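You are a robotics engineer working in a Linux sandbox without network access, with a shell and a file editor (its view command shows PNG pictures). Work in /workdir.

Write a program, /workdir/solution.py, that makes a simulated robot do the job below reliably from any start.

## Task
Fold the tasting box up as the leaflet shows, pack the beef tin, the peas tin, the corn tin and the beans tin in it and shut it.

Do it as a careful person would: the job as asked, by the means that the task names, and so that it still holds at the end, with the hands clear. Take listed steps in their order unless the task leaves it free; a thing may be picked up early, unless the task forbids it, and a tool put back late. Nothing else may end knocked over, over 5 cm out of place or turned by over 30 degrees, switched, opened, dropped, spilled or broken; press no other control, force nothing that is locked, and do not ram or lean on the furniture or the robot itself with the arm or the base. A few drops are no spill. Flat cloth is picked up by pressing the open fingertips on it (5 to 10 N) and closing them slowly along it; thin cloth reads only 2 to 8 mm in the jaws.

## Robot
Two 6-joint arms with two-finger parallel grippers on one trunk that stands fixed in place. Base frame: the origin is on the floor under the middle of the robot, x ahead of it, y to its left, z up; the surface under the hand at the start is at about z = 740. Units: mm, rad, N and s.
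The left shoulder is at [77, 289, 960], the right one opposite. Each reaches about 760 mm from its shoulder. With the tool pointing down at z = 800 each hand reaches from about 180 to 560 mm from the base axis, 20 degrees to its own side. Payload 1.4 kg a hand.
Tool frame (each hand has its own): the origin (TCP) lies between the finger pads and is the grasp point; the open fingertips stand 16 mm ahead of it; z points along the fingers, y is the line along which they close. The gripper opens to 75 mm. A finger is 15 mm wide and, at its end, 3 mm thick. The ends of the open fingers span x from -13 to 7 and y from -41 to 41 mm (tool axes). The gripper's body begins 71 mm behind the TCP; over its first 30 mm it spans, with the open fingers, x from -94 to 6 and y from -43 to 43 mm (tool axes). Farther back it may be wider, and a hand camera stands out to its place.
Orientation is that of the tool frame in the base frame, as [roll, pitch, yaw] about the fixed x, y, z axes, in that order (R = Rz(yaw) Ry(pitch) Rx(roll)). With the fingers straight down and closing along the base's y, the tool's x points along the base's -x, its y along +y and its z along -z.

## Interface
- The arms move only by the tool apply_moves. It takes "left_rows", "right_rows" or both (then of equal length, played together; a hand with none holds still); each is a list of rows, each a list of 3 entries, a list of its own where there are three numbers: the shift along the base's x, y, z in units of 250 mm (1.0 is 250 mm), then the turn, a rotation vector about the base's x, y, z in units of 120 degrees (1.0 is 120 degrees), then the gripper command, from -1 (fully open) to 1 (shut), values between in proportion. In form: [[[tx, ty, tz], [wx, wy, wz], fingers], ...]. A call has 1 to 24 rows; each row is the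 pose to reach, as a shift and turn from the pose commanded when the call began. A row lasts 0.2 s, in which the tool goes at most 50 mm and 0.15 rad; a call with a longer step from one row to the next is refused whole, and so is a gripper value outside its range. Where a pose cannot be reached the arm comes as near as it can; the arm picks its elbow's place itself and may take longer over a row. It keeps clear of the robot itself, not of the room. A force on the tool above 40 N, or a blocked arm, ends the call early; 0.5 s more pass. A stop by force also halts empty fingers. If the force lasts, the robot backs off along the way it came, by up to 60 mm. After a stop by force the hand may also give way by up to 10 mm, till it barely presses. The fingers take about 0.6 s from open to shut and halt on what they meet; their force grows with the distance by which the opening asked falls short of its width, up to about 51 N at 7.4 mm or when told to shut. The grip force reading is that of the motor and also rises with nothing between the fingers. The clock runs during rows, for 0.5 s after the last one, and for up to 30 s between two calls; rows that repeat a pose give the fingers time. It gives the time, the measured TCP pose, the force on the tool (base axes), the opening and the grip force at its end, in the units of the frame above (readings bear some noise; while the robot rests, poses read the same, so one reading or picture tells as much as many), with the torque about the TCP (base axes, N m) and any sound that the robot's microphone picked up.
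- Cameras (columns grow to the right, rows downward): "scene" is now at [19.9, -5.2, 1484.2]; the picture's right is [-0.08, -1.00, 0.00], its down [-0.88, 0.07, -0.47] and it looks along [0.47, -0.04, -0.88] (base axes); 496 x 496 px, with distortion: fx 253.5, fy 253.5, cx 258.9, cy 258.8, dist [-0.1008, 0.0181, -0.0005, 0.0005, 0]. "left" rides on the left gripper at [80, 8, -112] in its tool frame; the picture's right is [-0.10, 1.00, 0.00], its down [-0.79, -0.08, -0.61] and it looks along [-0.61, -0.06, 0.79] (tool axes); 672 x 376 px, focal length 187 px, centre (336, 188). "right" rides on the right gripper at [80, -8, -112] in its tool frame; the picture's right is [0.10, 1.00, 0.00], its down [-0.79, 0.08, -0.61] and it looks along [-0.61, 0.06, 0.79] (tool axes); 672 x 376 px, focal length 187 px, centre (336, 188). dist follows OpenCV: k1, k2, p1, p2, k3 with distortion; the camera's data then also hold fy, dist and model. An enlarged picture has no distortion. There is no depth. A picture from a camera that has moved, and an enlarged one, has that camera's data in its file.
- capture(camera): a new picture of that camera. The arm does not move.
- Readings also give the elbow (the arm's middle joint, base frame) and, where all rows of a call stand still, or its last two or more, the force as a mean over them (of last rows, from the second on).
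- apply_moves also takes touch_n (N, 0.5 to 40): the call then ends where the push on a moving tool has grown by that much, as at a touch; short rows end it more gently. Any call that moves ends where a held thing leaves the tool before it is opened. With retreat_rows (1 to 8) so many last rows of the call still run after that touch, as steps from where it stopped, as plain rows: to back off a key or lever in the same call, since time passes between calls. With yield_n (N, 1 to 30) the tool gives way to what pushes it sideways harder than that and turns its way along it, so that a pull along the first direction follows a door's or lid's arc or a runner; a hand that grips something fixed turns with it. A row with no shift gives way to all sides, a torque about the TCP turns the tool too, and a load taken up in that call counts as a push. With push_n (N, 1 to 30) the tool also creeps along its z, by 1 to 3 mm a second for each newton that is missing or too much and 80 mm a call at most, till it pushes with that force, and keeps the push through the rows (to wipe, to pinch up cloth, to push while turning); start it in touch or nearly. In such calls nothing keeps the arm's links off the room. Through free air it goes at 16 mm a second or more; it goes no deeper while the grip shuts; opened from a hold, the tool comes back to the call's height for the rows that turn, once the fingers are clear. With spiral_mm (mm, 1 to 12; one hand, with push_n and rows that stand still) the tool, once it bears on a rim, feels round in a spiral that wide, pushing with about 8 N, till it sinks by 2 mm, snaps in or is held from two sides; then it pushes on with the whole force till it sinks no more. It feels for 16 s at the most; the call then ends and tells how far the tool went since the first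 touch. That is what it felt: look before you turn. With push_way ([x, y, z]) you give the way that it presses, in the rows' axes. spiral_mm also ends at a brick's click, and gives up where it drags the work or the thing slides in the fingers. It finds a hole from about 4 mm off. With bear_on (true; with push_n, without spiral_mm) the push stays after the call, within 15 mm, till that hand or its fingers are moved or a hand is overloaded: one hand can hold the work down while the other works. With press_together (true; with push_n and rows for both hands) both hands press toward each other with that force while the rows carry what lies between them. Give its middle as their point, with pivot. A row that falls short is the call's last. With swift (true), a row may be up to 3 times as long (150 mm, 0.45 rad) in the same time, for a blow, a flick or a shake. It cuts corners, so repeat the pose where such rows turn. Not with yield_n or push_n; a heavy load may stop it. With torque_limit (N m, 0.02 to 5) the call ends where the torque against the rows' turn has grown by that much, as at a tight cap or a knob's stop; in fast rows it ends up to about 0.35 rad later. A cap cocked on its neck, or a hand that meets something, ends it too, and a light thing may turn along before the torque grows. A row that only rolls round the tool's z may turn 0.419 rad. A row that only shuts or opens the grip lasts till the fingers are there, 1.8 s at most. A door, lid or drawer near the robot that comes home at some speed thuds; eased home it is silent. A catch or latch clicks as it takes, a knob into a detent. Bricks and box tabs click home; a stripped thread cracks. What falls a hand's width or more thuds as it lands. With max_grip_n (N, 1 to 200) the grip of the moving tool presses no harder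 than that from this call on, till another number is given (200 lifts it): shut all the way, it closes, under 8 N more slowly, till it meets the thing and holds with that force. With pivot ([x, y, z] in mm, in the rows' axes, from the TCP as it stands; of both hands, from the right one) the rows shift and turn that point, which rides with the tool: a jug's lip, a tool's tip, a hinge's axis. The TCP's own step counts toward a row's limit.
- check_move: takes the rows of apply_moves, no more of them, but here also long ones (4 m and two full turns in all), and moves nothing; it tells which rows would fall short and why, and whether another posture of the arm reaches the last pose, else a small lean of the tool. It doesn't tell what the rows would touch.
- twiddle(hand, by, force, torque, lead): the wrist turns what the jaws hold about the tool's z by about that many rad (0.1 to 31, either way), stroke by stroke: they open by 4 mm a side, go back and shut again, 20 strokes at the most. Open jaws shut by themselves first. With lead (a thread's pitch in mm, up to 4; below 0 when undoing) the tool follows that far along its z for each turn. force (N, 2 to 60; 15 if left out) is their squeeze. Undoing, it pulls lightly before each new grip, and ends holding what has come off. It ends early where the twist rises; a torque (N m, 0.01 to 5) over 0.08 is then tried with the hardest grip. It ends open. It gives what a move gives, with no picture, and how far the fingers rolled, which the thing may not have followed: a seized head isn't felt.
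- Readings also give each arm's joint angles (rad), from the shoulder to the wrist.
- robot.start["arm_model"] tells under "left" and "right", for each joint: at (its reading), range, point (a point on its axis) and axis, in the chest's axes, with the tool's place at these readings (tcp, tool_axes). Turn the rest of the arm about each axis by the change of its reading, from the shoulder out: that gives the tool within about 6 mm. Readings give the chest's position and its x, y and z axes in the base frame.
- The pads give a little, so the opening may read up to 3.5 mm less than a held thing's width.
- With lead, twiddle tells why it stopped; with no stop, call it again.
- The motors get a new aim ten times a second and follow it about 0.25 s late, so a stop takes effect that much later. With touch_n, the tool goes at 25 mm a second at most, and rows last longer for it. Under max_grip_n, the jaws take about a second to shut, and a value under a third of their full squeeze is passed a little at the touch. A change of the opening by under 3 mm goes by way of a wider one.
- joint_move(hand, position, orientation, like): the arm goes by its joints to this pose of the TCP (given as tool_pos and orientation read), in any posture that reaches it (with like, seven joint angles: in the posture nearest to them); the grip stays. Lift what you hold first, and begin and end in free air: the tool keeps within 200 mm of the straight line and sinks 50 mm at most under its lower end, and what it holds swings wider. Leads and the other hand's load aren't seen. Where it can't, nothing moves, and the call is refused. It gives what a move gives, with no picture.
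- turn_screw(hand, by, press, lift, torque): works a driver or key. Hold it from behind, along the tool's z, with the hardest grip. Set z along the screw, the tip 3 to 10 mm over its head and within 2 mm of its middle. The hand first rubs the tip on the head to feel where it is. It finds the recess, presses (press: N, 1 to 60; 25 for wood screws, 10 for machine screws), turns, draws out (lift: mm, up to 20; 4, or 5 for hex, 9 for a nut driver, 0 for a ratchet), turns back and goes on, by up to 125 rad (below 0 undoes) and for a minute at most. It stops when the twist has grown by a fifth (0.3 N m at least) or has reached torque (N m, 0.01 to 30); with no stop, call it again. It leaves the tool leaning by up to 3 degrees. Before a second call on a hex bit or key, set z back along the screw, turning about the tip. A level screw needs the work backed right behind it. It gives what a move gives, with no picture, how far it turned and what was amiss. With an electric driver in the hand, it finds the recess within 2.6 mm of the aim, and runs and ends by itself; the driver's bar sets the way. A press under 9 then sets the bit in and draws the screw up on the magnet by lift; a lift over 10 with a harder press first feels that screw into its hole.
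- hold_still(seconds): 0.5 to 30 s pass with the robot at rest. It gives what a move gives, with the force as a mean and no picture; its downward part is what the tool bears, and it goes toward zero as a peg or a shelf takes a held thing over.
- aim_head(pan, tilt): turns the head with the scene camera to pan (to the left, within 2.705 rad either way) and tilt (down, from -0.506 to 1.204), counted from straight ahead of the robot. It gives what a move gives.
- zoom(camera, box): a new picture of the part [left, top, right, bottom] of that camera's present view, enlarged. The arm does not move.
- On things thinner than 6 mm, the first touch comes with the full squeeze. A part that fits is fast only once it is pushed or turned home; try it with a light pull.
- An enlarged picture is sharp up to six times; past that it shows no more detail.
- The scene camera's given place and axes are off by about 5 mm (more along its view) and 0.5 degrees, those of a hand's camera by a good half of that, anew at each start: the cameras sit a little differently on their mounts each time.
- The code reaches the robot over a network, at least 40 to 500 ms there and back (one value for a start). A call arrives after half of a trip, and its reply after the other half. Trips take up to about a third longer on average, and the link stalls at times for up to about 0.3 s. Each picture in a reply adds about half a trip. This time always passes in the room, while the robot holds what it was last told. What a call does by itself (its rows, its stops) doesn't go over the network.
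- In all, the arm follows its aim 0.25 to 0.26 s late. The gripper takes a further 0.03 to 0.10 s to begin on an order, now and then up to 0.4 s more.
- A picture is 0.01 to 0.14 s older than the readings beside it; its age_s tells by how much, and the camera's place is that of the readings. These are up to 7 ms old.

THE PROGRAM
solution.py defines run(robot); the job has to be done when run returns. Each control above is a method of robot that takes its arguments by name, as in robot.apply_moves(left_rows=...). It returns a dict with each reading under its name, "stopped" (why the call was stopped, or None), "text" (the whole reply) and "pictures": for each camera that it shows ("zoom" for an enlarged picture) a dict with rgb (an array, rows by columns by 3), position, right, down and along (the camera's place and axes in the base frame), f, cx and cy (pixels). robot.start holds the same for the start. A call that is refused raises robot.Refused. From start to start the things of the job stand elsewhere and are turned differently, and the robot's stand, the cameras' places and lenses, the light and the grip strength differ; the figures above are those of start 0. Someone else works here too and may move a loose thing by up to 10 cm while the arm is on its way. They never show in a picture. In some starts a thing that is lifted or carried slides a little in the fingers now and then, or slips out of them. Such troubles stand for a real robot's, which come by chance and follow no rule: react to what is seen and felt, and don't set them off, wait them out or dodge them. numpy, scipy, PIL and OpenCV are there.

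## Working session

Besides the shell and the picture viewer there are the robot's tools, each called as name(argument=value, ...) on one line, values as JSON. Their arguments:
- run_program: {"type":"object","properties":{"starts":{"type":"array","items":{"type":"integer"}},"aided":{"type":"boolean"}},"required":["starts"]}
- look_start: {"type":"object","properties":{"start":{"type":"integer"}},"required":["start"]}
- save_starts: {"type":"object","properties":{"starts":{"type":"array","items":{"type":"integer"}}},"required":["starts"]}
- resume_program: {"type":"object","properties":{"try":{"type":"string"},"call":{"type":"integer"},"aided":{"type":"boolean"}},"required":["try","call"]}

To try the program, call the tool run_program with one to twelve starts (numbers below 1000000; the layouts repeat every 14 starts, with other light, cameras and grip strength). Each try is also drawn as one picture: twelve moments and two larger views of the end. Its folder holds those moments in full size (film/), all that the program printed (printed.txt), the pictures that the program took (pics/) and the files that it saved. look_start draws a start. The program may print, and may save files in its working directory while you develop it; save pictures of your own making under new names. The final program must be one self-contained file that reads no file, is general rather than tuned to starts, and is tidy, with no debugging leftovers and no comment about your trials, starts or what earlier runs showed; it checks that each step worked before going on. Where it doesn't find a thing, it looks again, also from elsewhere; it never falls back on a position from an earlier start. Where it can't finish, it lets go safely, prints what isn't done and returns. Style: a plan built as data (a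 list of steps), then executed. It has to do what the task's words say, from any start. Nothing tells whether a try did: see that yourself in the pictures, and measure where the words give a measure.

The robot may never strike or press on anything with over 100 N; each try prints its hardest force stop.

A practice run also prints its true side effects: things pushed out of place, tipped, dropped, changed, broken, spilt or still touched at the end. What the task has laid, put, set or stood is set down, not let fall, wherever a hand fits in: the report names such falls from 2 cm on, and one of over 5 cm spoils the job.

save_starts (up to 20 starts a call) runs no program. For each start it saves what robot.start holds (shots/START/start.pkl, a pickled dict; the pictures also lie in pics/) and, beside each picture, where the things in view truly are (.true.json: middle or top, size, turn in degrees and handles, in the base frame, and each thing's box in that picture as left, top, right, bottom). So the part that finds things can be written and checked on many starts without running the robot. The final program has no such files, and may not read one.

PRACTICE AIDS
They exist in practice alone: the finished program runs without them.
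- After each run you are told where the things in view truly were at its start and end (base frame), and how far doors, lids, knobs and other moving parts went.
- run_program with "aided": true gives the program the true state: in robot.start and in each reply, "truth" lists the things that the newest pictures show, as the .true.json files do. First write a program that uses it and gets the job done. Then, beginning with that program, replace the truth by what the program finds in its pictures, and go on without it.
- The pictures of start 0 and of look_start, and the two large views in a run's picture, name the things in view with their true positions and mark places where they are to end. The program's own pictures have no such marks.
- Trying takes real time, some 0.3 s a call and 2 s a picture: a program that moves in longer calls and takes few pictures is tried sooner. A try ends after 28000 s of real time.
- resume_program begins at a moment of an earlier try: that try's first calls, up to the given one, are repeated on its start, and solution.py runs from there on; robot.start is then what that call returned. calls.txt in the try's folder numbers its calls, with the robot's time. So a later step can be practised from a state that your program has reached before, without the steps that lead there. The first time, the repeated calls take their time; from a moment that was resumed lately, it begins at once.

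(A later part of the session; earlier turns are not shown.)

```bash
cd /workdir; cat src/c_vision.py src/d_job.py
```

```text
# ---------------------------------------------------------------- pictures

class Picture:
    """A camera's picture with its place; `colours` and `brightness` are given per pixel."""

    def __init__(self, shot):
        self.position = np.array(shot["position"], float)
        self.axes = Rotation.from_matrix(np.column_stack([shot["right"], shot["down"], shot["along"]])).as_matrix()
        self.focal = np.array([shot["f"], shot.get("fy", shot["f"])])
        self.centre = np.array([shot["cx"], shot["cy"]]) - 0.5
        self.distortion = shot.get("dist")
        self.rgb = cv2.GaussianBlur(shot["rgb"].astype(np.float32), (0, 0), 0.6)
        self.brightness = self.rgb.mean(axis=2)
        self.colours = np.log((self.rgb[..., ::2] + 8) / (self.rgb[..., 1:2] + 8))
        self.clear = np.ones_like(self.brightness)

    def project(self, points, position=None, axes=None):
        position, axes = (self.position, self.axes) if position is None else (position, axes)
        rays = (points - position) @ axes
        plane = rays[..., :2] / np.maximum(rays[..., 2:], 1.0)
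        if self.distortion is not None:
            k1, k2, p1, p2, k3 = self.distortion
            x, y, r = plane[..., 0], plane[..., 1], (plane ** 2).sum(axis=-1)
            scale = 1 + k1 * r + k2 * r ** 2 + k3 * r ** 3
            plane = np.stack([x * scale + 2 * p1 * x * y + p2 * (r + 2 * x * x),
                              y * scale + p1 * (r + 2 * y * y) + 2 * p2 * x * y], axis=-1)
        return self.centre + self.focal * plane

    def scale(self, point):
        """Pixels per mm at that point."""
        return self.focal[0] / max(1.0, (point - self.position) @ self.axes[:, 2])

    def sample(self, layer, pixels):
        pixels = pixels.astype(np.float32)
        return cv2.remap(layer, pixels[..., 0], pixels[..., 1], cv2.INTER_LINEAR)

    def from_above(self, layer, height, cell):
        """The layer on a level grid over the table (rows along x, columns along y), and the grid."""
        x, y = np.meshgrid(np.arange(60, 880, cell), np.arange(-600, 640, cell), indexing="ij")
        grid = np.stack([x, y, np.full(x.shape, height)], axis=-1)
        return self.sample(layer, self.project(grid)), grid

    def paint(self, canvas, points, value=255):
        """Fill the convex hull of the points' image."""
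        pixels = np.clip(self.project(points.reshape(-1, 3)), -4000, 4000)
        cv2.fillConvexPoly(canvas, cv2.convexHull((16 * pixels).round().astype(np.int32)), value, cv2.LINE_AA, 4)

    def canvas(self):
        return np.zeros(self.brightness.shape, np.uint8)

    def white(self):
        return np.median(self.colours[self.brightness > np.percentile(self.brightness, 75)], axis=0)

    def likeness(self, colour):
        """From -1 to 1: whether a pixel has the hue of `colour` and about half its strength or more."""
        colour = np.float32(colour)
        share = self.colours @ colour / (colour @ colour)
        astray = np.linalg.norm(self.colours - share[..., None] * colour, axis=2) / norm(colour)
        return np.clip(3 * (share - 0.3 - astray), -1, 1) * self.clear


def climb(score, start, moves, scales):
    """Pattern search: the nearby values with the best score, and that score."""
    best, top = np.array(start, float), score(start)
    for scale in scales:
        for _ in range(8):
            before = top
            for move in [sign * scale * move for move in moves for sign in (1, -1)]:
                while (value := score(best + move)) > top:
                    best, top = best + move, value
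            if top == before:
                break
    return best, top


# ---------------------------------------------------------------- seeing the flat blank

def outline_marks():
    """Points along the blank's longer edges and their outward normals, in the box frame."""
    points, normals = [], []
    for a, b in zip(BLANK_OUTLINE, np.roll(BLANK_OUTLINE, -1, axis=0)):
        length, (du, dv) = norm(b - a), unit(b - a)
        if length >= 12:
            for along in np.linspace(2.5, length - 2.5, int(length / 4)):
                points.append((a[0] + du * along, a[1] + dv * along, CARD))
                normals.append((dv, -du, 0))
    return np.array(points), np.array(normals)


def card_edges(picture, pixels, normals, reach):
    """Where card gives way to the table along each normal, and whether it does."""
    along = np.arange(-reach - 3, reach + 3.1, 0.5)
    probes = pixels[:, None] + normals[:, None] * along[:, None]
    blue, bright, brown = (picture.sample(layer, probes) for layer in (
        np.ascontiguousarray(picture.rgb[..., 2]), picture.brightness,
        picture.colours[..., 0] - picture.colours[..., 1]))
    rise = (blue[:, 7:-5] - blue[:, 5:-7]) * (
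        (brown[:, :-12] - brown[:, 12:] > 0.2) & (bright[:, :-12] > 45) & (bright[:, 12:] > 60))
    return pixels + normals * along[6:-6][rise.argmax(axis=1), None], rise.max(axis=1) > 5


def camera_over_blank(picture, box, reaches):
    """The camera's place and axes in the box frame, from the flat blank's outline, or None."""
    points, normals = outline_marks()
    points, normals = box.origin + points @ box.axes.T, normals @ box.axes.T
    points[((picture.position - points) * normals).sum(axis=1) > 0, 2] -= CARD
    tangents = np.cross(UP, normals)

    def camera(change):
        return picture.position + change[:3], matrix_of(change[3:] / 100) @ picture.axes

    change = np.zeros(6)
    for reach in reaches:
        pixels = picture.project(points, *camera(change))
        across = (picture.project(points + tangents, *camera(change)) - pixels)[:, ::-1] * (-1, 1)
        across /= np.linalg.norm(across, axis=1, keepdims=True) + 1e-9
        edges, found = card_edges(picture, pixels, across, reach)
        if found.sum() < 60:
            return None
        fit = least_squares(lambda x: np.r_[((picture.project(points, *camera(x)) - edges) * across)
                                            .sum(axis=1)[found], 0.03 * x],
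                            change, loss="cauchy", f_scale=max(0.5, reach / 6))
        change = fit.x
    position, axes = camera(change)
    good = (np.abs(fit.fun) < 1).sum() > max(60, 0.7 * found.sum())
    return (box.axes.T @ (position - box.origin), box.axes.T @ axes) if good else None


# ---------------------------------------------------------------- seeing the box

RANGES = {"side": (0, 115), "ear": (-50, 130), "wall": (0, 100), "top": (-10, 100),
          "lid": (-15, 100), "tuck": (-10, 110), "wing": (0, 120)}


def card_layer(picture):
    """From -1 (table) to 1 (card); 0 on the red and the yellow tin."""
    red, blue = picture.colours[..., 0], picture.colours[..., 1]
    share = (red - blue) / (CARD_COLOUR[0] - CARD_COLOUR[1])
    return np.float32(np.clip(4 * (share - 0.55), -1, 1) * picture.clear * (red < 0.55) * (blue > -0.75))


def rim_layer(picture):
    """High where the dark flutes show in a cut edge."""
    around = cv2.medianBlur(picture.brightness.astype(np.uint8), 15).astype(np.float32) + 5
    darker = cv2.GaussianBlur(np.abs(1 - (picture.brightness + 5) / around), (0, 0), 0.8)
    return np.float32((np.clip(darker / 0.12, 0, 2) - 0.7) * picture.clear)


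def fluted_edges():
    """For each panel, the corners at which its cut edges across the flutes begin."""
    return {name: [i for i, (a, b) in enumerate(zip(panel.outline, panel.outline[1:] + panel.outline[:1]))
                   if abs(b[1] - a[1]) > 1.5 * abs(b[0] - a[0]) and max(abs(a[0]), abs(b[0])) > 100]
            for name, panel in PANELS.items()}


FLUTED = fluted_edges()


def draw_box(picture, box):
    """The box as the picture should show it: where there is card, and where fluted edges."""
    card, rims = picture.canvas(), picture.canvas()
    for name, slab in sorted(box.slabs().items(), key=lambda item: item[1][..., 2].max()):
        picture.paint(card, slab)
        picture.paint(rims, slab, 0)
        for i in FLUTED[name]:
            rim = slab[:, [i, (i + 1) % slab.shape[1]]]
            if np.cross(rim[0, 1] - rim[0, 0], rim[1, 0] - rim[0, 0]) @ unit(picture.position - rim[0, 0]) > 0:
                picture.paint(rims, rim)
    return card, rims


def fit_box(pictures, guess, prices):
    """The box that suits the pictures best, and its score. Its pose is free, and so are the
    creases in `prices`, each at that price for a degree off the guess."""
    creases = list(prices)
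    layers = [(picture, card_layer(picture), rim_layer(picture), 255 * picture.scale(guess.origin) ** 2)
              for picture in pictures]
    start = np.r_[guess.pose, [guess[crease] for crease in creases]]

    limits = np.reshape([RANGES[crease.split()[-1]] for crease in creases], (-1, 2)).T

    def build(values):
        return Box(*values[:3], {**guess.angles, **dict(zip(creases, np.clip(values[3:], *limits)))})

    def score(values):
        total = -np.dot(list(prices.values()), np.abs(values - start)[3:])
        for picture, card_seen, rims_seen, area in layers:
            card, rims = draw_box(picture, build(values))
            total += (np.vdot(card_seen, np.float32(card)) + np.vdot(rims_seen, np.float32(rims))) / area
        return total

    singles = np.diag([1, 1, 0.4] + [1.5] * len(creases))
    pairs = [singles[3 + i] - singles[3 + creases.index(PANELS[crease].parent)]
             for i, crease in enumerate(creases) if PANELS[crease].parent in creases]
    values, _ = climb(score, start, singles[:3], (4, 2))
    for i, crease in 2 * list(enumerate(creases, 3)):
        tries = [np.r_[values[:i], angle, values[i + 1:]] for angle in np.arange(*limits[:, i - 3], 3)]
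        values = max(tries + [values], key=score)
    values, top = climb(score, values, [*singles, *pairs], (2, 1, 0.5, 0.25))
    return build(values), top


def misfit(picture, box):
    """By how much the card's outline is off the box's, on average; large if too little shows."""
    card, _ = draw_box(picture, box)
    width = 2 * int(8 * picture.scale(box.origin)) + 1
    band = (cv2.morphologyEx(card, cv2.MORPH_GRADIENT, np.ones((width, width))) > 127) & (picture.clear > 0)
    wrong = band & (card_layer(picture) * (card - 127.5) < -64)
    return 16 * wrong.sum() / band.sum() if band.sum() > 300 * width * picture.scale(box.origin) / 2 else 16.0


def search_box(picture, shape, sweep):
    """The rough pose of a box like `shape`, wherever it lies, turned from that by up to `sweep`."""
    cell = 4.0
    seen, grid = picture.from_above(card_layer(picture), TABLE + CARD, cell)
    card, _ = picture.from_above(np.float32(draw_box(picture, shape)[0] > 127), TABLE + CARD, cell)
    middle = (shape.origin[1::-1] - grid[0, 0, 1::-1]) / cell
    best = (-np.inf,)
    for turn in range(-sweep, sweep + 1, 4):
        warp = cv2.getRotationMatrix2D(tuple(middle), turn, 1)
        warp[:, 2] += 90 - middle
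        inside = cv2.warpAffine(card, warp, (181, 181))
        ring = cv2.dilate(inside, np.ones((9, 9))) - inside
        match = cv2.filter2D(seen, -1, inside / inside.sum() - ring / ring.sum(), borderType=cv2.BORDER_CONSTANT)
        best = max(best, (match.max(), *grid.reshape(-1, 3)[match.argmax(), :2], shape.pose[2] + turn))
    return Box(best[1], best[2], (best[3] + 180) % 360 - 180, shape.angles)


def front_edge(picture):
    """The x from which on the white table top is seen."""
    white = (np.linalg.norm(picture.colours, axis=2) < 0.12) & (
        picture.brightness > 0.65 * np.percentile(picture.brightness, 80))
    seen, grid = picture.from_above(np.float32(white), TABLE, 3.0)
    runs = cv2.erode(seen, np.ones((7, 1)), anchor=(0, 0))[:, np.abs(grid[0, :, 1] - 50) < 250] > 0.5
    return float(np.percentile(grid[runs.argmax(axis=0), 0, 0][runs.any(axis=0)], 30))


# ---------------------------------------------------------------- seeing the tins

def fit_tin(picture, name, build, start, moves):
    """The tin, of those that `build` makes of some values, that suits the picture best,
    and how well its coloured top and its white label do, from -1 to 1."""
    like = np.float32(picture.likeness(TIN_COLOURS[name]))
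    lettered = np.maximum(like, -0.1)

    def drawn(tin):
        parts = picture.canvas(), picture.canvas(), picture.canvas()
        for part, corners in zip(parts, (TIN_CORNERS * TIN_TOP, TIN_CORNERS[4:] * TIN_TOP, TIN_CORNERS[4:] * TIN_LABEL)):
            picture.paint(part, tin.centre + corners @ tin.axes.T)
        return cv2.subtract(parts[0], parts[1]), cv2.subtract(parts[1], parts[2]), parts[2]

    def score(values):
        sides, rim, _ = drawn(build(values))
        return np.vdot(like, np.float32(rim)) + 0.5 * np.vdot(lettered, np.float32(sides))

    tin = build(climb(score, start, moves, (8, 4, 2, 1, 0.5, 0.25))[0])
    sides, rim, label = ((part > 127) & (picture.clear > 0) for part in drawn(tin))
    scale = picture.scale(tin.centre)
    if min(rim.sum(), label.sum()) < 500 * scale ** 2:
        return tin, -1.0
    body = sides | rim
    around = (cv2.dilate(np.uint8(body), np.ones((2 * int(8 * scale) + 1,) * 2)) > 0) & ~body
    paper = (np.linalg.norm(picture.colours, axis=2) < 0.25) & (picture.brightness > 0.8 * picture.brightness[rim].mean())
    return tin, float(min((like[rim].mean() - like[around].mean()) / 2, 2.5 * paper[label].mean()))


def lying_tin(picture, name, base):
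    """The tin lying on a surface at height `base`, wherever the picture shows it, or None."""
    cell = 2.0
    seen, grid = picture.from_above(np.float32(picture.likeness(TIN_COLOURS[name]) > 0), base + TIN[2], cell)
    radius = np.hypot(*np.mgrid[-32:33, -32:33]) * cell
    kernel = np.float32(np.select([radius < 17, radius < 42, radius < 50, radius < 64], [-1.5, 1, 0, -1]))
    match = cv2.filter2D(seen, -1, kernel)
    for _ in range(3):
        peak = grid.reshape(-1, 3)[match.argmax()]
        match[np.linalg.norm(grid - peak, axis=2) < 50] = -np.inf
        tin, quality = max((fit_tin(picture, name, lambda v: Tin(np.r_[v[:2], base + TIN[2] / 2], yawed(v[2])),
                                    np.r_[peak[:2], yaw], np.diag([1, 1, 2])) for yaw in (0, 60, 120)),
                           key=lambda found: found[1])
        if quality > 0.45:
            return tin
    return None


# ---------------------------------------------------------------- what the robot knows

# Balls that cover the hand and wrist: middle in the tool frame, counted from the tip, and radius.
HAND_BALLS = [((-10, 25, -20), 30), ((-10, -25, -20), 30), ((-35, 0, -65), 65), ((-45, 0, -110), 75),
              ((85, 0, -140), 40), ((30, 0, -160), 35), ((-44, 0, -180), 55), ((-44, 0, -250), 85)]
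# Poses from which a hand's camera sees the blank: tip, lean, tilt and the camera's side.
SURVEY = [((120, 0, 100), 20, 0, 180), ((50, -10, 60), 22, 0, 180), ((0, -70, 80), 0, 0, 130),
          ((90, 45, 60), 0, 0, 180), ((110, 120, 60), 21, 12, 180), ((30, 120, 130), 20, 20, 270),
          ((30, 50, 120), 20, 45, 270), ((40, 0, 60), 0, 0, 270), ((10, -90, 80), 22, -15, 270),
          ((20, -60, 70), 25, 15, 270), ((20, -130, 60), 0, 18, 260), ((90, -100, 60), 25, 15, 300),
          ((30, -20, 70), 25, 5, 215), ((230, -60, 70), 0, 0, 230), ((250, 20, 80), 0, 0, 275)]


class Eyes:
    """Takes pictures and puts them where the cameras truly are."""

    def __init__(self, hands):
        self.hands, self.whites = hands, {}
        self.head_turn, self.head_shift = np.eye(3), np.zeros(3)
        hands.call("aim_head", pan=0.0, tilt=1.1)
        self.overview = self.capture("scene")

    def capture(self, camera):
        return self.placed(camera, self.hands.call("capture", camera=camera)["pictures"][camera])

    def zoom(self, points, margin):
        """The head's enlarged picture of the part of the table round these points."""
        pixels = self.overview.project(points.reshape(-1, 3))
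        low, high = pixels.min(axis=0), pixels.max(axis=0)
        half = (high - low).max() / 2 + margin * self.overview.scale(points.reshape(-1, 3).mean(axis=0))
        size = self.overview.brightness.shape[0]
        half = int(np.clip(half, size / 12, size / 2))
        left, top = np.clip((low + high) / 2 - half, 0, size - 2 * half).astype(int).tolist()
        reply = self.hands.call("zoom", camera="scene", box=[left, top, left + 2 * half, top + 2 * half])
        return self.placed("scene", reply["pictures"]["zoom"])

    def placed(self, camera, shot):
        picture = Picture(shot)
        picture.colours -= self.whites.setdefault(camera, picture.white())
        if camera == "scene":
            picture.position = self.head_turn @ picture.position + self.head_shift
            picture.axes = self.head_turn @ picture.axes
            self.hide_arms(picture)
        else:
            read = self.hands.reading(camera)
            picture.fixing = read.axes.T @ (picture.position - read.point), read.axes.T @ picture.axes
            picture.joints, picture.read = self.hands.joints(camera), read
            picture.position, picture.axes = self.hand_camera(camera, picture)
        return picture

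    def hand_camera(self, hand, picture):
        arm = self.hands.arms[hand]
        tool, turn = arm.corrected(picture.read, picture.joints, 1), matrix_of(arm.mount[3:])
        return (tool.point + tool.axes @ (turn @ picture.fixing[0] + arm.mount[:3]),
                tool.axes @ turn @ picture.fixing[1])

    def hide_arms(self, picture):
        for hand in HANDS:
            tool = self.hands.actual(hand)
            balls = [(tool.point + tool.axes @ middle, radius) for middle, radius in HAND_BALLS]
            balls += [(middle, 65) for middle in np.linspace(balls[-1][0], self.hands.reply[hand + "_elbow"], 7)]
            for middle, radius in balls:
                cv2.circle(picture.clear, picture.project(middle).astype(int).tolist(),
                           int(radius * picture.scale(middle)), 0, -1)

    def calibrate(self, box, head_view, views):
        """Find the arms' offsets, the camera mounts and head's place that make all views of the
        flat blank agree. Gives the blank's pose and how many views of each hand were used."""
        arms = self.hands.arms
        priors = np.tile(np.r_[0.012, 0.012, 0.012, 0.05, 0.03, 0.02, [12] * 3, 0.012, [2.5] * 3, [0.005] * 3], 2)

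        def adopt(values):
            for hand, part in zip(HANDS, np.split(values[3:] * priors, 2)):
                arms[hand].adopt(part)
            return Box(*(box.pose + values[:3]))

        def gap(blank, seen, position, axes, lever):
            turn = blank.axes @ seen[1] @ axes.T
            return np.r_[blank.origin + blank.axes @ seen[0] + turn @ lever - position - lever, 150 * rotvec(turn)]

        def residuals(values):
            blank = adopt(values)
            gaps = [gap(blank, head_seen, head_view.position, head_view.axes, np.zeros(3)) / [6, 6, 8, 1.3, 1.3, 1.3]]
            for hand, picture, seen in sights:
                position, axes = self.hand_camera(hand, picture)
                gaps.append(gap(blank, seen, position, axes, picture.read.point - position) / 1.1)
            return np.concatenate(gaps + [values[3:]])

        head_seen = camera_over_blank(head_view, box, (16, 8, 4, 3))
        if head_seen is None:
            raise Hitch("the blank's outline is not clear from the head")
        values, blank = np.zeros(3 + len(priors)), box
        for reaches in ((28, 16, 8, 4, 3), (8, 4, 3)):
            sights = []
            for hand, picture in views:
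                picture.position, picture.axes = self.hand_camera(hand, picture)
                if (seen := camera_over_blank(picture, blank, reaches)) is not None:
                    sights.append((hand, picture, seen))
            values = least_squares(residuals, values, loss="soft_l1", f_scale=2, max_nfev=15).x
            blank = adopt(values)
        turn = blank.axes @ head_seen[1] @ head_view.axes.T
        shift = blank.origin + blank.axes @ head_seen[0] - turn @ head_view.position
        self.head_turn, self.head_shift = turn @ self.head_turn, turn @ self.head_shift + shift
        self.overview = self.capture("scene")
        return blank, min(sum(sight[0] == hand for sight in sights) for hand in HANDS)


class Job:
    """The hands, the eyes and what was last seen."""

    def __init__(self, robot):
        self.hands = Hands(robot)
        self.hands.park()
        self.eyes = Eyes(self.hands)
        self.edge = front_edge(self.eyes.overview)
        self.box = search_box(self.eyes.overview, Box(400, 0, 0), 180)
        self.tins, self.notes, self.locked = {}, {}, {}
        self.tolerance = 6

    def box_pictures(self, *boxes):
        corners = np.concatenate([slab.reshape(-1, 3) for box in boxes for slab in box.slabs().values()])
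        pictures = [self.eyes.zoom(corners, 35)]
        for picture in pictures:
            front = picture.project(np.array([(x, y, TABLE) for x in (60, self.edge + 5) for y in (-400, 400)]))
            cv2.fillConvexPoly(picture.clear, cv2.convexHull(front.astype(np.int32)), 0)
        return pictures

    def side_view(self):
        """The box from low on its right, where a lid that stands ajar shows against the table."""
        self.hands.approach("right", self.box.way("right", (180, -20, 70), pointing(15), OUTWARD))
        picture = self.eyes.capture("right")
        self.hands.park()
        return picture

    def see_box(self, shape=None, views=()):
        """Measure the box's pose and the creases in `shape`, which may have come to the angles
        given there. Search for the box if it is not where it was."""
        shape = {crease: angle for crease, angle in (shape or {}).items() if crease not in self.locked}
        shapes = [self.box.angles] + [{**self.box.angles, **shape}] * bool(shape)
        moved = dict.fromkeys(shape, 0.5)
        bent = {crease: 5 for crease, angle in self.box.angles.items() if angle and crease not in self.locked}
        for prices in (moved, {**bent, **moved}):
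            for search in (False, True):
                guesses = [Box(*self.box.pose, angles) for angles in shapes]
                if search:
                    overview = self.eyes.capture("scene")
                    guesses = [search_box(overview, guess, 60) for guess in guesses]
                pictures = self.box_pictures(*guesses) + list(views)
                box, _ = max((fit_box(pictures, guess, prices) for guess in guesses), key=lambda found: found[1])
                if misfit(pictures[0], box) < self.tolerance:
                    self.box = box
                    return box
        raise Hitch("the box is not seen in the shape it should have")

    def tin_pictures(self, missing):
        """Pictures in which to look for the tins that are still missing, the likeliest first."""
        for sign in (1, -1):
            places = [self.tins[name].centre for name in missing if name in self.tins]
            if places := [place for place in places if sign * place[1] > 0]:
                yield self.eyes.zoom(np.array(places), 110)
        for y in (250, -200):
            yield self.eyes.zoom(np.array([450.0, y, TABLE]), 300)
        for hand in HANDS:
            self.hands.approach(hand, Box(330, 0, 0).way(hand, (260, 0, 150), pointing(), NEAR))
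            picture = self.eyes.capture(hand)
            self.hands.park()
            yield picture

    def tin_in(self, picture, name):
        """The tin as the picture shows it, on the table or on the box's floor, or None."""
        tin = lying_tin(picture, name, TABLE)
        if tin is not None and np.all(np.abs(self.box.local("right", tin.centre)[:2]) < (85, 72)):
            return lying_tin(picture, name, TABLE + CARD)
        return tin

    def see_tins(self, names):
        missing = list(names)
        pictures = self.tin_pictures(missing)
        while missing:
            if (picture := next(pictures, None)) is None:
                raise Hitch(f"the {missing[0]} is not to be seen")
            for name in list(missing):
                if (tin := self.tin_in(picture, name)) is not None:
                    self.tins[name] = tin
                    missing.remove(name)
```

```bash
cd /workdir; cat src/e_skills.py
```

```text
# ---------------------------------------------------------------- getting ready

SHOULDER = {hand: np.array([77.0, -SIGN[hand] * 289]) for hand in HANDS}


def take_bearings(job):
    """Look at the flat blank from many poses of each hand, to learn where the hands truly are."""
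    hands, eyes = job.hands, job.eyes
    box, views = job.see_box(), []
    first = misfit(job.box_pictures(box)[0], box)
    stand = Box(400, box.pose[1] / 2, 0)
    for hand in HANDS:
        for index, (point, lean, tilt, side) in enumerate(SURVEY):
            way = stand.way(hand, point, pointing(lean, tilt), compass(side), STROKE)
            hands.go(hand, way if index else [way.raised(50), way], rest=2, slack=50)
            views.append((hand, eyes.capture(hand)))
        hands.park()
    head_view = job.box_pictures(box)[0]
    if misfit(head_view, box) > first + 1:
        raise Hitch("the blank has been moved")
    job.box, used = eyes.calibrate(box, head_view, views)
    for hand in HANDS:
        hands.rebase(hand)
        hands.anchor(hand)
    job.notes["views used"], job.tolerance = used, 2


def slide(hands, paths, force):
    """Press the fingertips on something and draw it over the table, each hand along its path of Ways."""
    aims = {}
    for hand, path in paths.items():
        sag = hands.settle(hand, path[0].raised(12), step=20)
        hands.go(hand, path[0].moved(sag).raised(1), step=4)
        hands.press(hand, force)
        offset = hands.aim[hand].point - path[0].point
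        if offset[2] < -10:
            raise Hitch("the finger has found nothing to press on")
        aims[hand] = [way.moved(offset) for way in path]
    ends = {hand: path[-1].point for hand, path in aims.items()}
    for _ in range(4):
        hands.move(aims, step=12, rest=2, slack=90, push_n=force, push_way=DOWN)
        misses = {hand: (ends[hand] - hands.actual(hand).point) * (1, 1, 0) for hand in paths}
        if max(map(norm, misses.values())) < 5:
            break
        aims = {hand: [path[-1].moved(0.8 * misses[hand])] for hand, path in aims.items()}
    eased = {hand: hands.aim[hand].moved(hands.lag(hand) * (0.8, 0.8, 0)) for hand in paths}
    hands.move({hand: [way, way.raised(60)] for hand, way in eased.items()}, slack=90)


def distance_to_path(points, a, b):
    """How far each of the points lies from each segment from `a` to one of `b`."""
    run = b - a
    share = np.clip((points - a) @ run.T / ((run ** 2).sum(axis=1) + 1e-6), 0, 1)
    return np.linalg.norm(points[:, None] - a - share[..., None] * run, axis=2)


def outline_points(box):
    corners = np.concatenate([slab[0, :, :2] for slab in box.slabs().values()])
    hull = cv2.convexHull(np.float32(corners))[:, 0]
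    return np.concatenate([np.linspace(a, b, 12) for a, b in zip(hull, np.roll(hull, -1, axis=0))])


def side_of(job, name):
    return "left" if job.tins[name].centre[1] > job.box.pose[1] else "right"


def awkwardness(job, name, places):
    """For each place of a tin, how far it is from being out of the way and easy to grasp."""
    hand = side_of(job, name)
    reach = np.linalg.norm(places - SHOULDER[hand], axis=1)
    others = np.array([tin.centre[:2] for other, tin in job.tins.items() if other != name])

    def nearest(points):
        return np.linalg.norm(places[:, None] - points, axis=2).min(axis=1)

    wants = [reach - 235, 440 - reach, -SIGN[hand] * places[:, 1] - 215, 440 - np.abs(places[:, 1]),
             places[:, 0] - job.edge - 30, nearest(others) - 90, nearest(outline_points(job.box)) - 45]
    return -np.min(wants, axis=0)


def tin_errands(job):
    """For each tin that lies awkwardly: the cost of sliding it, its name and a better place."""
    errands = []
    places = np.mgrid[250:520:10, -420:430:10].reshape(2, -1).T.astype(float)
    for name, tin in job.tins.items():
        start = tin.centre[:2]
        if not in_tray(job, name) and awkwardness(job, name, start[None])[0] > 0:
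            others = np.array([other.centre[:2] for other in job.tins.values() if other is not tin])
            cost = np.linalg.norm(places - start, axis=1) + 20 * np.maximum(awkwardness(job, name, places) + 22, 0)
            for points, room in ((others, 80), (outline_points(job.box), 45)):
                room = min(room, np.linalg.norm(points - start, axis=1).min())
                cost += 20 * np.maximum(room - distance_to_path(points, start, places).min(axis=0), 0)
            errands.append((cost.min(), name, places[cost.argmin()]))
    return sorted(errands)


def fingertip_at(hand, point, swing=0):
    """The shut fingertip at a point, slanted as the distance from the shoulder asks."""
    outward = np.r_[point[:2] - SHOULDER[hand], 0]
    slant = np.interp(norm(outward), (130, 240, 400, 600), (-25, 0, 0, 35))
    return Way(point, tool_axes(unit(outward) * sin(slant) - UP * cos(slant), yawed(SIGN[hand] * swing) @ -outward))


def move_tin_aside(job):
    """Slide the most easily moved of the awkwardly lying tins to a better place."""
    hands = job.hands
    _, name, place = tin_errands(job)[0]
    hand = side_of(job, name)
    for swing in (0, 45, 90, -45):
        start, goal = (fingertip_at(hand, np.r_[at, TABLE + TIN[2]], swing) for at in (job.tins[name].centre[:2], place))
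        if hands.in_reach(hand, [start.raised(70), start, goal]):
            break
    hands.approach(hand, start.raised(40), clearance=90)
    seen = job.tin_in(job.eyes.capture(hand), name)
    if seen is not None:
        job.tins[name] = seen
        if norm(seen.centre[:2] - start.point[:2]) > 25:
            raise Hitch(f"the {name} has been moved")
        start = fingertip_at(hand, seen.centre + UP * TIN[2] / 2, swing)
    slide(hands, {hand: [start, goal]}, force=4)
    job.tins[name] = job.tins[name]._replace(centre=np.r_[place, TABLE + TIN[2] / 2])
    hands.park()
    job.see_tins([other for other in job.tins if side_of(job, other) == hand and not in_tray(job, other)])


def slide_box(job, x):
    """Slide the box to lie straight before the robot at x: by both its side flaps while they
    lie flat, and by a pinch on the right side once that stands."""
    hands, box = job.hands, job.box
    change = (x, 0, 0) - box.pose
    change[2] = np.clip(change[2], -45, 45)
    shares = np.linspace(0, 1, 2 + int((norm(change[:2]) + 2 * abs(change[2])) / 10))
    stages = [Box(*(box.pose + share * change), box.angles) for share in shares]
    if box["right side"] < 60:
        paths = {hand: [fingertip_at(hand, stage.origin + stage.vector(hand, (105, 0, CARD))) for stage in stages]
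                 for hand in HANDS}
        for hand, path in paths.items():
            hands.approach(hand, path[0].raised(50), clearance=110)
        slide(hands, paths, force=6)
    else:
        point = 86.5 + 32 * cos(box["right side"]), 0, 32
        path = [stage.way("right", point, pointing(), NEAR) for stage in stages]
        hands.approach("right", path[0].opened(36).raised(45))
        sag = hands.settle("right", path[0].opened(36), step=15)
        hands.grip("right", 0)
        hands.go("right", [way.moved(sag).raised(3) for way in path] + [path[-1].moved(sag)], step=12, rest=1)
        hands.grip("right", 36)
    job.box = stages[-1]
    hands.park()
    job.see_box({"right side": job.box["right side"]})


# ---------------------------------------------------------------- folding

# A flap beside the floor or the lid: u of its crease, its length, the v and the tilt at which the hands work
# on it, how far it is bent to loosen it, how far it is pressed over and where it should then come to rest.
Flap = namedtuple("Flap", "name hinge length v tilt swing overfold rest")
SIDE, WING = Flap("side", 86.5, 47, -2, 0, 45, 152, 85), Flap("wing", 82, 38, 192, 12, 51, 173, 94)
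LIGHTLY = {"slack": 90, "push_n": 4, "push_way": DOWN}


def hold_down(job, hand, point, along=pointing(22), spine=NEAR, force=20):
    """Pin the box to the table with shut fingertips, and see where it lies now."""
    before = job.box
    way = before.way(hand, (*point, CARD + 12), along, spine)
    job.hands.approach(hand, way.raised(45))
    job.hands.go(hand, way, step=15, rest=1)
    job.hands.press(hand, force, bear_on=True)
    if norm(job.see_box().pose - before.pose) > 12:
        raise Hitch("the box has been moved")
    return job.box


def touch_down(hands, hand, way):
    """Set the working fingertip lightly on the table."""
    hands.go(hand, way.raised(8), step=15, rest=1)
    hands.go(hand, way, step=4)
    hands.go(hand, way, rest=8, **LIGHTLY)


def loosen(job, hand, flap):
    """Pin a flat flap to the table and swing the rest of the card up by its far edge, where the
    friction of a pad is enough. The flap keeps some of the bend, so a finger can get under it.
    Tells whether the card stayed on the pad."""
    hands, helper = job.hands, OTHER[hand]
    box = hold_down(job, hand, (flap.hinge + 13, flap.v), pointing(22, flap.tilt))
    far = box[f"{helper} {flap.name}"]
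    overhang = flap.length * cos(min(far, 90))
    radius = 2 * flap.hinge + (overhang if far < 45 else 2)

    def pad(turn, depth):
        point = radius * cos(turn) - flap.hinge - depth, flap.v, radius * sin(turn)
        return box.way(helper, point, pointing(15, flap.tilt), NEAR, 50, finger=(1, 0, 0))

    outside = pad(0, radius - 2 * flap.hinge - overhang - 14)
    hands.approach(helper, outside.raised(60), clearance=110)
    touch_down(hands, helper, outside)
    hands.go(helper, pad(0, 28), step=6, **LIGHTLY)
    hands.go(helper, pad(8, 28), step=5, slack=90)
    hands.go(helper, [pad(turn, 28) for turn in (16, 24, 32, 42)], step=12, slack=90)
    held = box.vector(helper, (1, 0, 0)) @ hands.lag(helper) > 5
    hands.go(helper, [pad(flap.swing, 28), pad(42, 28)], step=12, slack=90)
    hands.go(helper, [pad(32, 28), pad(24, 22), pad(16, 12), outside.raised(50)], step=20, slack=90)
    hands.go(hand, hands.aim[hand].raised(24), step=4, slack=90)
    hands.park()
    job.see_box()
    return held


def fold_flap(job, hand, flap):
    """Work a pad under the edge of a flap, raise the flap and press it so far over that it
    springs back to upright: after a try that left it short of that, so much the farther."""
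    hands, crease, hinge, radius = job.hands, f"{hand} {flap.name}", flap.hinge, 0.72 * flap.length
    overfold = flap.overfold
    if crease in job.notes and job.box[crease] > 60:
        overfold = job.notes[crease] + min(8, flap.rest - job.box[crease])
    if job.box[crease] < 25 and not any(loosen(job, hand, flap) for _ in range(3)):
        print(f"the card keeps slipping off the finger as the {crease} is loosened")
    box = hold_down(job, OTHER[hand], (42, flap.v - 10), pointing(22, flap.tilt))

    def pad(u, w, gap=38):
        return box.way(hand, (u, flap.v, w), pointing(21, flap.tilt), NEAR, gap, finger=(1, 0, 0))

    edge = hinge + flap.length
    hands.approach(hand, pad(edge + 12, 60), clearance=110)
    touch_down(hands, hand, pad(edge + 10, 0))
    hands.go(hand, pad(edge - 24, 0), step=5, **LIGHTLY)
    hands.go(hand, [pad(edge - inset, share * flap.length) for inset, share in ((32, 0.3), (42, 0.55), (54, 0.72))],
             step=5, slack=90)
    for angle, gap in ((90, 38), (120, 28), (138, 20)):
        u, w = hinge + radius * cos(angle) - 20 * sin(angle), CARD / 2 + radius * sin(angle) + 4 * cos(angle)
        hands.go(hand, pad(u, w, gap), step=8, slack=90)
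    for _ in range(20):
        u_now, _, w_now = box.local(hand, hands.fingertip(hand, pad(0, 0)))
        angle = np.degrees(np.arctan2(w_now - CARD / 2, u_now - hinge)) % 360
        if angle > overfold - 0.7:
            break
        u += np.clip(0.5 * (hinge + radius * cos(angle + 5) - u_now), -3, 3)
        w -= min(2.5, 0.5 + 1.2 * radius * np.radians(overfold - angle))
        hands.go(hand, pad(u, w, 20), step=4, slack=90)
    job.notes[crease] = angle
    hands.go(hand, [pad(hinge + (radius + 3) * cos(a), (radius + 3) * sin(a), 20) for a in (140, 115, 90, 70)]
             + [pad(hinge + 25, 80, 20)])


def round_corner(end, angle, radius=42):
    """A point on an ear that is folded in by `angle`, at the front (end -1) or back (1) corner."""
    return 87 - radius * sin(angle), end * (70.7 + radius * cos(angle)), 22


def fold_front_ear(job, hand):
    hands, box = job.hands, hold_down(job, OTHER[hand], (25, -15))

    def tip(angle, lean, radius=42):
        along = pointing(lean, np.interp(angle, (10, 70), (0, 22)))
        return box.way(hand, round_corner(-1, angle, radius), along, compass(305))

    hands.approach(hand, tip(-50, 30, 46).backed(80))
    hands.go(hand, tip(-50, 30, 46), step=25)
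    hands.go(hand, [tip(*stage) for stage in ((-20, 30), (10, 30), (40, 26), (65, 22), (90, 18), (115, 12), (132, 8))],
             step=15, rest=1)
    hands.go(hand, [tip(angle, 15) for angle in (105, 75, 45)] + [tip(45, 15).moved(box.vector(hand, (35, 0, 80)))])


def fold_back_ear(job, hand):
    """Sweep the ear in with the inner finger, then squeeze it against the side between the jaws."""
    hands, box = job.hands, hold_down(job, OTHER[hand], (25, -15))

    def inner(angle, lean, gap, radius=42):
        return box.way(hand, round_corner(1, angle, radius), pointing(lean), compass(175), gap, finger=(-1, 0, 0))

    def astride(v, gap):
        return box.way(hand, (88.5, v, 20), pointing(), NEAR, gap, finger=(1, 0, 0))

    hands.approach(hand, inner(-55, 28, 20, 44).backed(80))
    hands.go(hand, inner(-55, 28, 20, 44), step=25)
    hands.go(hand, [inner(*stage) for stage in ((-20, 28, 20), (10, 26, 30), (40, 18, 50), (65, 8, 65),
                                                (90, 0, 60), (115, 0, 50))] + [astride(42, 30)], step=15)
    hands.go(hand, [astride(38, 18), astride(36, 7)], step=15, rest=3)
    hands.grip(hand, 50)
    hands.go(hand, hands.aim[hand].raised(70))


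def loosen_front(job):
    """Pin the front wall to the table and tip the tray up by its right side, so that the wall keeps a bend."""
    hands, hand, helper = job.hands, "right", "left"
    box = hold_down(job, helper, (3, -83), pointing(12, 20))

    def pinch(turn, gap=0):
        point = 88, -74 + 102 * cos(turn) - 28 * sin(turn), CARD / 2 + 102 * sin(turn) + 28 * cos(turn)
        return box.way(hand, point, pointing(6, 0.7 * turn), NEAR, gap)

    start = pinch(0, 44).moved(box.vector(hand, (4, 0, 0)))
    hands.approach(hand, start.raised(45))
    sag = hands.settle(hand, start, step=15)
    hands.go(hand, pinch(0, 16).moved(sag), rest=1)
    hands.grip(hand, 0, force=28)
    hands.go(hand, [pinch(turn).moved(sag).raised(turn / 6) for turn in (10, 20, 30, 40, 48)],
             step=10, rest=1, carrying=True)
    hands.go(hand, [pinch(turn).moved(sag) for turn in (40, 30, 18)], step=15)
    hands.go(helper, hands.aim[helper].backed(80), step=15, slack=90)
    hands.go(hand, [pinch(turn).moved(sag) for turn in (9, 0)], step=10)
    hands.grip(hand, 44)
    hands.park()


def raise_front(job):
    """Work a pad under the long front flap and swing it up against the ears."""
    hands, hand = job.hands, "right"
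    loosen_front(job)
    job.see_box({"front wall": 18, "right side": 80})
    box = hold_down(job, "left", (35, -5))

    def swung(angle, radius, lean, tilt, gap):
        point = 20, -74 - radius * cos(angle), CARD / 2 + radius * sin(angle)
        return box.way(hand, point, pointing(lean, tilt), OUTWARD, gap, finger=(0, -1, 0))

    hands.approach(hand, swung(25, 116, 18, 4, STROKE), clearance=90)
    hands.go(hand, swung(6, 106, 18, 4, STROKE), step=15, rest=1)
    for stage in ((9, 85, 18, 8, 75), (18, 77, 18, 14, 75), (28, 77, 18, 17, 75), (40, 77, 18, 17, 65), (55, 77, 18, 17, 55),
                  (70, 77, 18, 17, 45), (85, 76, 20, 17, 35), (98, 74, 25, 17, 30)):
        hands.go(hand, swung(*stage), step=10, slack=60)
    hands.go(hand, [swung(angle, radius, 25, 17, gap) for angle, radius, gap in (
        (80, 76, 30), (65, 76, 40), (45, 80, 50), (40, 115, 60), (55, 150, 60))])


def hold_side(job):
    """Pinch the left side as it leans, and pin the box by it."""
    hands, hand, box = job.hands, "left", job.box
    astride = box.way(hand, (93, -5, 22), pointing(18), NEAR, 44)
    hands.approach(hand, astride.backed(55))
    if norm(job.see_box().pose - box.pose) > 8:
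        raise Hitch("the box has been moved")
    sag = hands.settle(hand, astride, step=15)
    hands.go(hand, astride.opened(14).moved(sag), rest=1)
    hands.grip(hand, 0)
    hands.press(hand, 20, bear_on=True)
    job.see_box({"front wall": box["front wall"]})


def straighten_side(job):
    """Turn the pinched side upright, where its end stops the front wall."""
    hands, hand = job.hands, "left"
    upright = job.box.way(hand, (0, 0, 0), pointing(-2), NEAR).axes
    hands.go(hand, Way(hands.aim[hand].point + job.box.vector(hand, (-8, 0, 0)), upright),
             step=1.5, rest=1, slack=90, push_n=12, push_way=DOWN)
    hands.press(hand, 20, bear_on=True)


def roll_front(job):
    """Roll the front flap over the ears, with the outer finger backing the wall. Then squeeze the
    two walls together while the other hand bears on their top, so that the tabs drop into the slots."""
    hands, hand, helper = job.hands, "right", "left"
    hold_side(job)

    def inner(v, w, tilt=15, gap=0):
        return job.box.way(hand, (30, v, w), pointing(27, tilt), OUTWARD, gap, finger=(0, 1, 0))

    def swung(angle, radius=83, tilt=15):
        return inner(-74 - radius * cos(angle), CARD / 2 + radius * sin(angle), tilt)

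    def on_top(w):
        return job.box.way(helper, (63, -68, w), pointing(22), NEAR)

    hands.approach(hand, inner(-168, 120, 5), clearance=120)
    if job.notes.get("rolled"):
        straighten_side(job)
        hands.go(hand, [inner(v + 57, w + 40, 35, 70) for v, w in ((-130, 50), (-118, 26), (-95, 32), (-80, 34))], step=10)
    else:
        hands.go(hand, [swung(19, 104, 5), swung(21, 88, 8), swung(30), swung(40)], step=20)
        hands.go(hand, [swung(50), swung(60), swung(70)], step=10)
        straighten_side(job)
        for angle in (85, 100):
            hands.go(hand, [swung(angle - 8), swung(angle)], step=10)
        hands.go(hand, inner(-47, 79), step=8, rest=1)
        if job.box.axes[:, 1] @ hands.lag(hand) > -3:
            raise Hitch("the finger has missed the front flap")
    for angle, radius, tilt, outside in ((60, 38, 15, 80), (80, 38, 15, 80), (100, 36, 15, 80),
                                         (115, 34, 8, 76), (130, 34, 8, 76), (145, 34, 8, 76)):
        v = -69 + radius * sin(angle)
        hands.go(hand, inner(v, 48 + radius * cos(angle), tilt, v + outside), step=8, rest=1)
    job.notes["rolled"] = True

    hands.go(helper, hands.aim[helper].raised(3), step=4, slack=90)
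    hands.grip(helper, 30)
    hands.lift(helper, 65)
    job.box.angles.update(TRAY)
    job.see_box()
    hands.go(helper, on_top(80))
    hands.settle(helper, on_top(60), step=10)
    hands.heard.clear()
    for force, w in ((12, 4), (18, 2), (22, 6), (22, 0)):
        hands.press(helper, force, bear_on=True)
        hands.go(hand, inner(-49, w, -2, 30), step=4, rest=1)
        for gap in (18, 12, 8, 4, 0):
            hands.go(hand, inner(-70 + gap / 2, w, -2, gap), rest=1)
        hands.grip(hand, 30)
        if "click" in " ".join(hands.heard):
            break
    hands.go(hand, hands.aim[hand].moved(job.box.vector(hand, (25, 0, 60))))
    hands.press(helper, 20)
    if "click" in " ".join(hands.heard):
        job.locked = TRAY


def hold_tray(job):
    return hold_down(job, "left", (38, -22), pointing(25, 9), OUTWARD, 16)


def raise_back(job):
    """Take the lid lightly by a wing and swing it up against the back ears."""
    hands, hand = job.hands, "right"
    box = hold_tray(job)

    def on_wing(wall, tilt, gap=0, along=92):
        return box.way(hand, (81, *on_lid(wall, 0, along, 17)), pointing(0, tilt), NEAR, gap)

    wall = box["back wall"]
    start = on_wing(wall, 20 + wall / 2, 30, 94)
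    hands.approach(hand, start.backed(70))
    sag = hands.settle(hand, start, step=20)
    hands.grip(hand, 0, force=12)
    for angle, tilt in ((25, 35), (50, 48), (70, 56), (82, 60), (92, 62)):
        if angle > wall + 10:
            hands.go(hand, [on_wing(angle - 10, tilt - 3).moved(sag), on_wing(angle, tilt).moved(sag)], step=15, rest=1)
    hands.go(hand, [on_wing(75, 55).moved(sag), on_wing(55, 45).moved(sag)], step=15)
    hands.grip(hand, 30)
    hands.go(hand, hands.aim[hand].backed(70))


def fold_tuck(job):
    """Draw the lid up by a finger behind its end, pinch the tuck flap and twist it over."""
    hands, hand = job.hands, "right"
    box = hold_tray(job)
    slope = box["back wall"] + 0.75 * box["lid"]

    def hook(wall, push, lean, tilt, gap):
        v, w = on_lid(wall, 0, 175)
        point = 30, v + 26 * sin(tilt) - push, w - 26
        return box.way(hand, point, pointing(lean, tilt), OUTWARD, gap, finger=(0, 1, 0))

    def pinch(wall, tilt, gap=0):
        v, w = on_lid(wall, 0, 134)
        return box.way(hand, (30, v - 12 * sin(tilt), w + 12 * cos(tilt)), pointing(20, tilt), OUTWARD, gap)

    start = hook(slope, -16, 32, 16, STROKE)
    hands.approach(hand, start.backed(70), clearance=190)
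    hands.settle(hand, start)
    hands.go(hand, [hook(*stage) for stage in ((slope, 10, 32, 16, STROKE), (max(42, slope), 14, 28, 18, STROKE),
                                               (55, 9, 22, 18, 70), (70, 5, 20, 14, 55), (84, 2, 20, 6, 36))],
             step=15, rest=1)
    sag = hands.settle(hand, pinch(84, 2, 24))
    hands.go(hand, pinch(84, 2).moved(sag), rest=4)
    if hands.reading(hand).gap < 1:
        raise Hitch("the finger has missed the lid's end")
    for wall, tilt in ((75, 20), (62, 38), (50, 50), (42, 57), (38, 66), (34, 73)):
        hands.go(hand, pinch(wall, tilt).moved(sag), step=12, rest=1)
    hands.grip(hand, 70)
    clear = hands.aim[hand].backed(40)
    hands.go(hand, [clear, clear.moved(box.vector(hand, (0, 20, 50)))])
```

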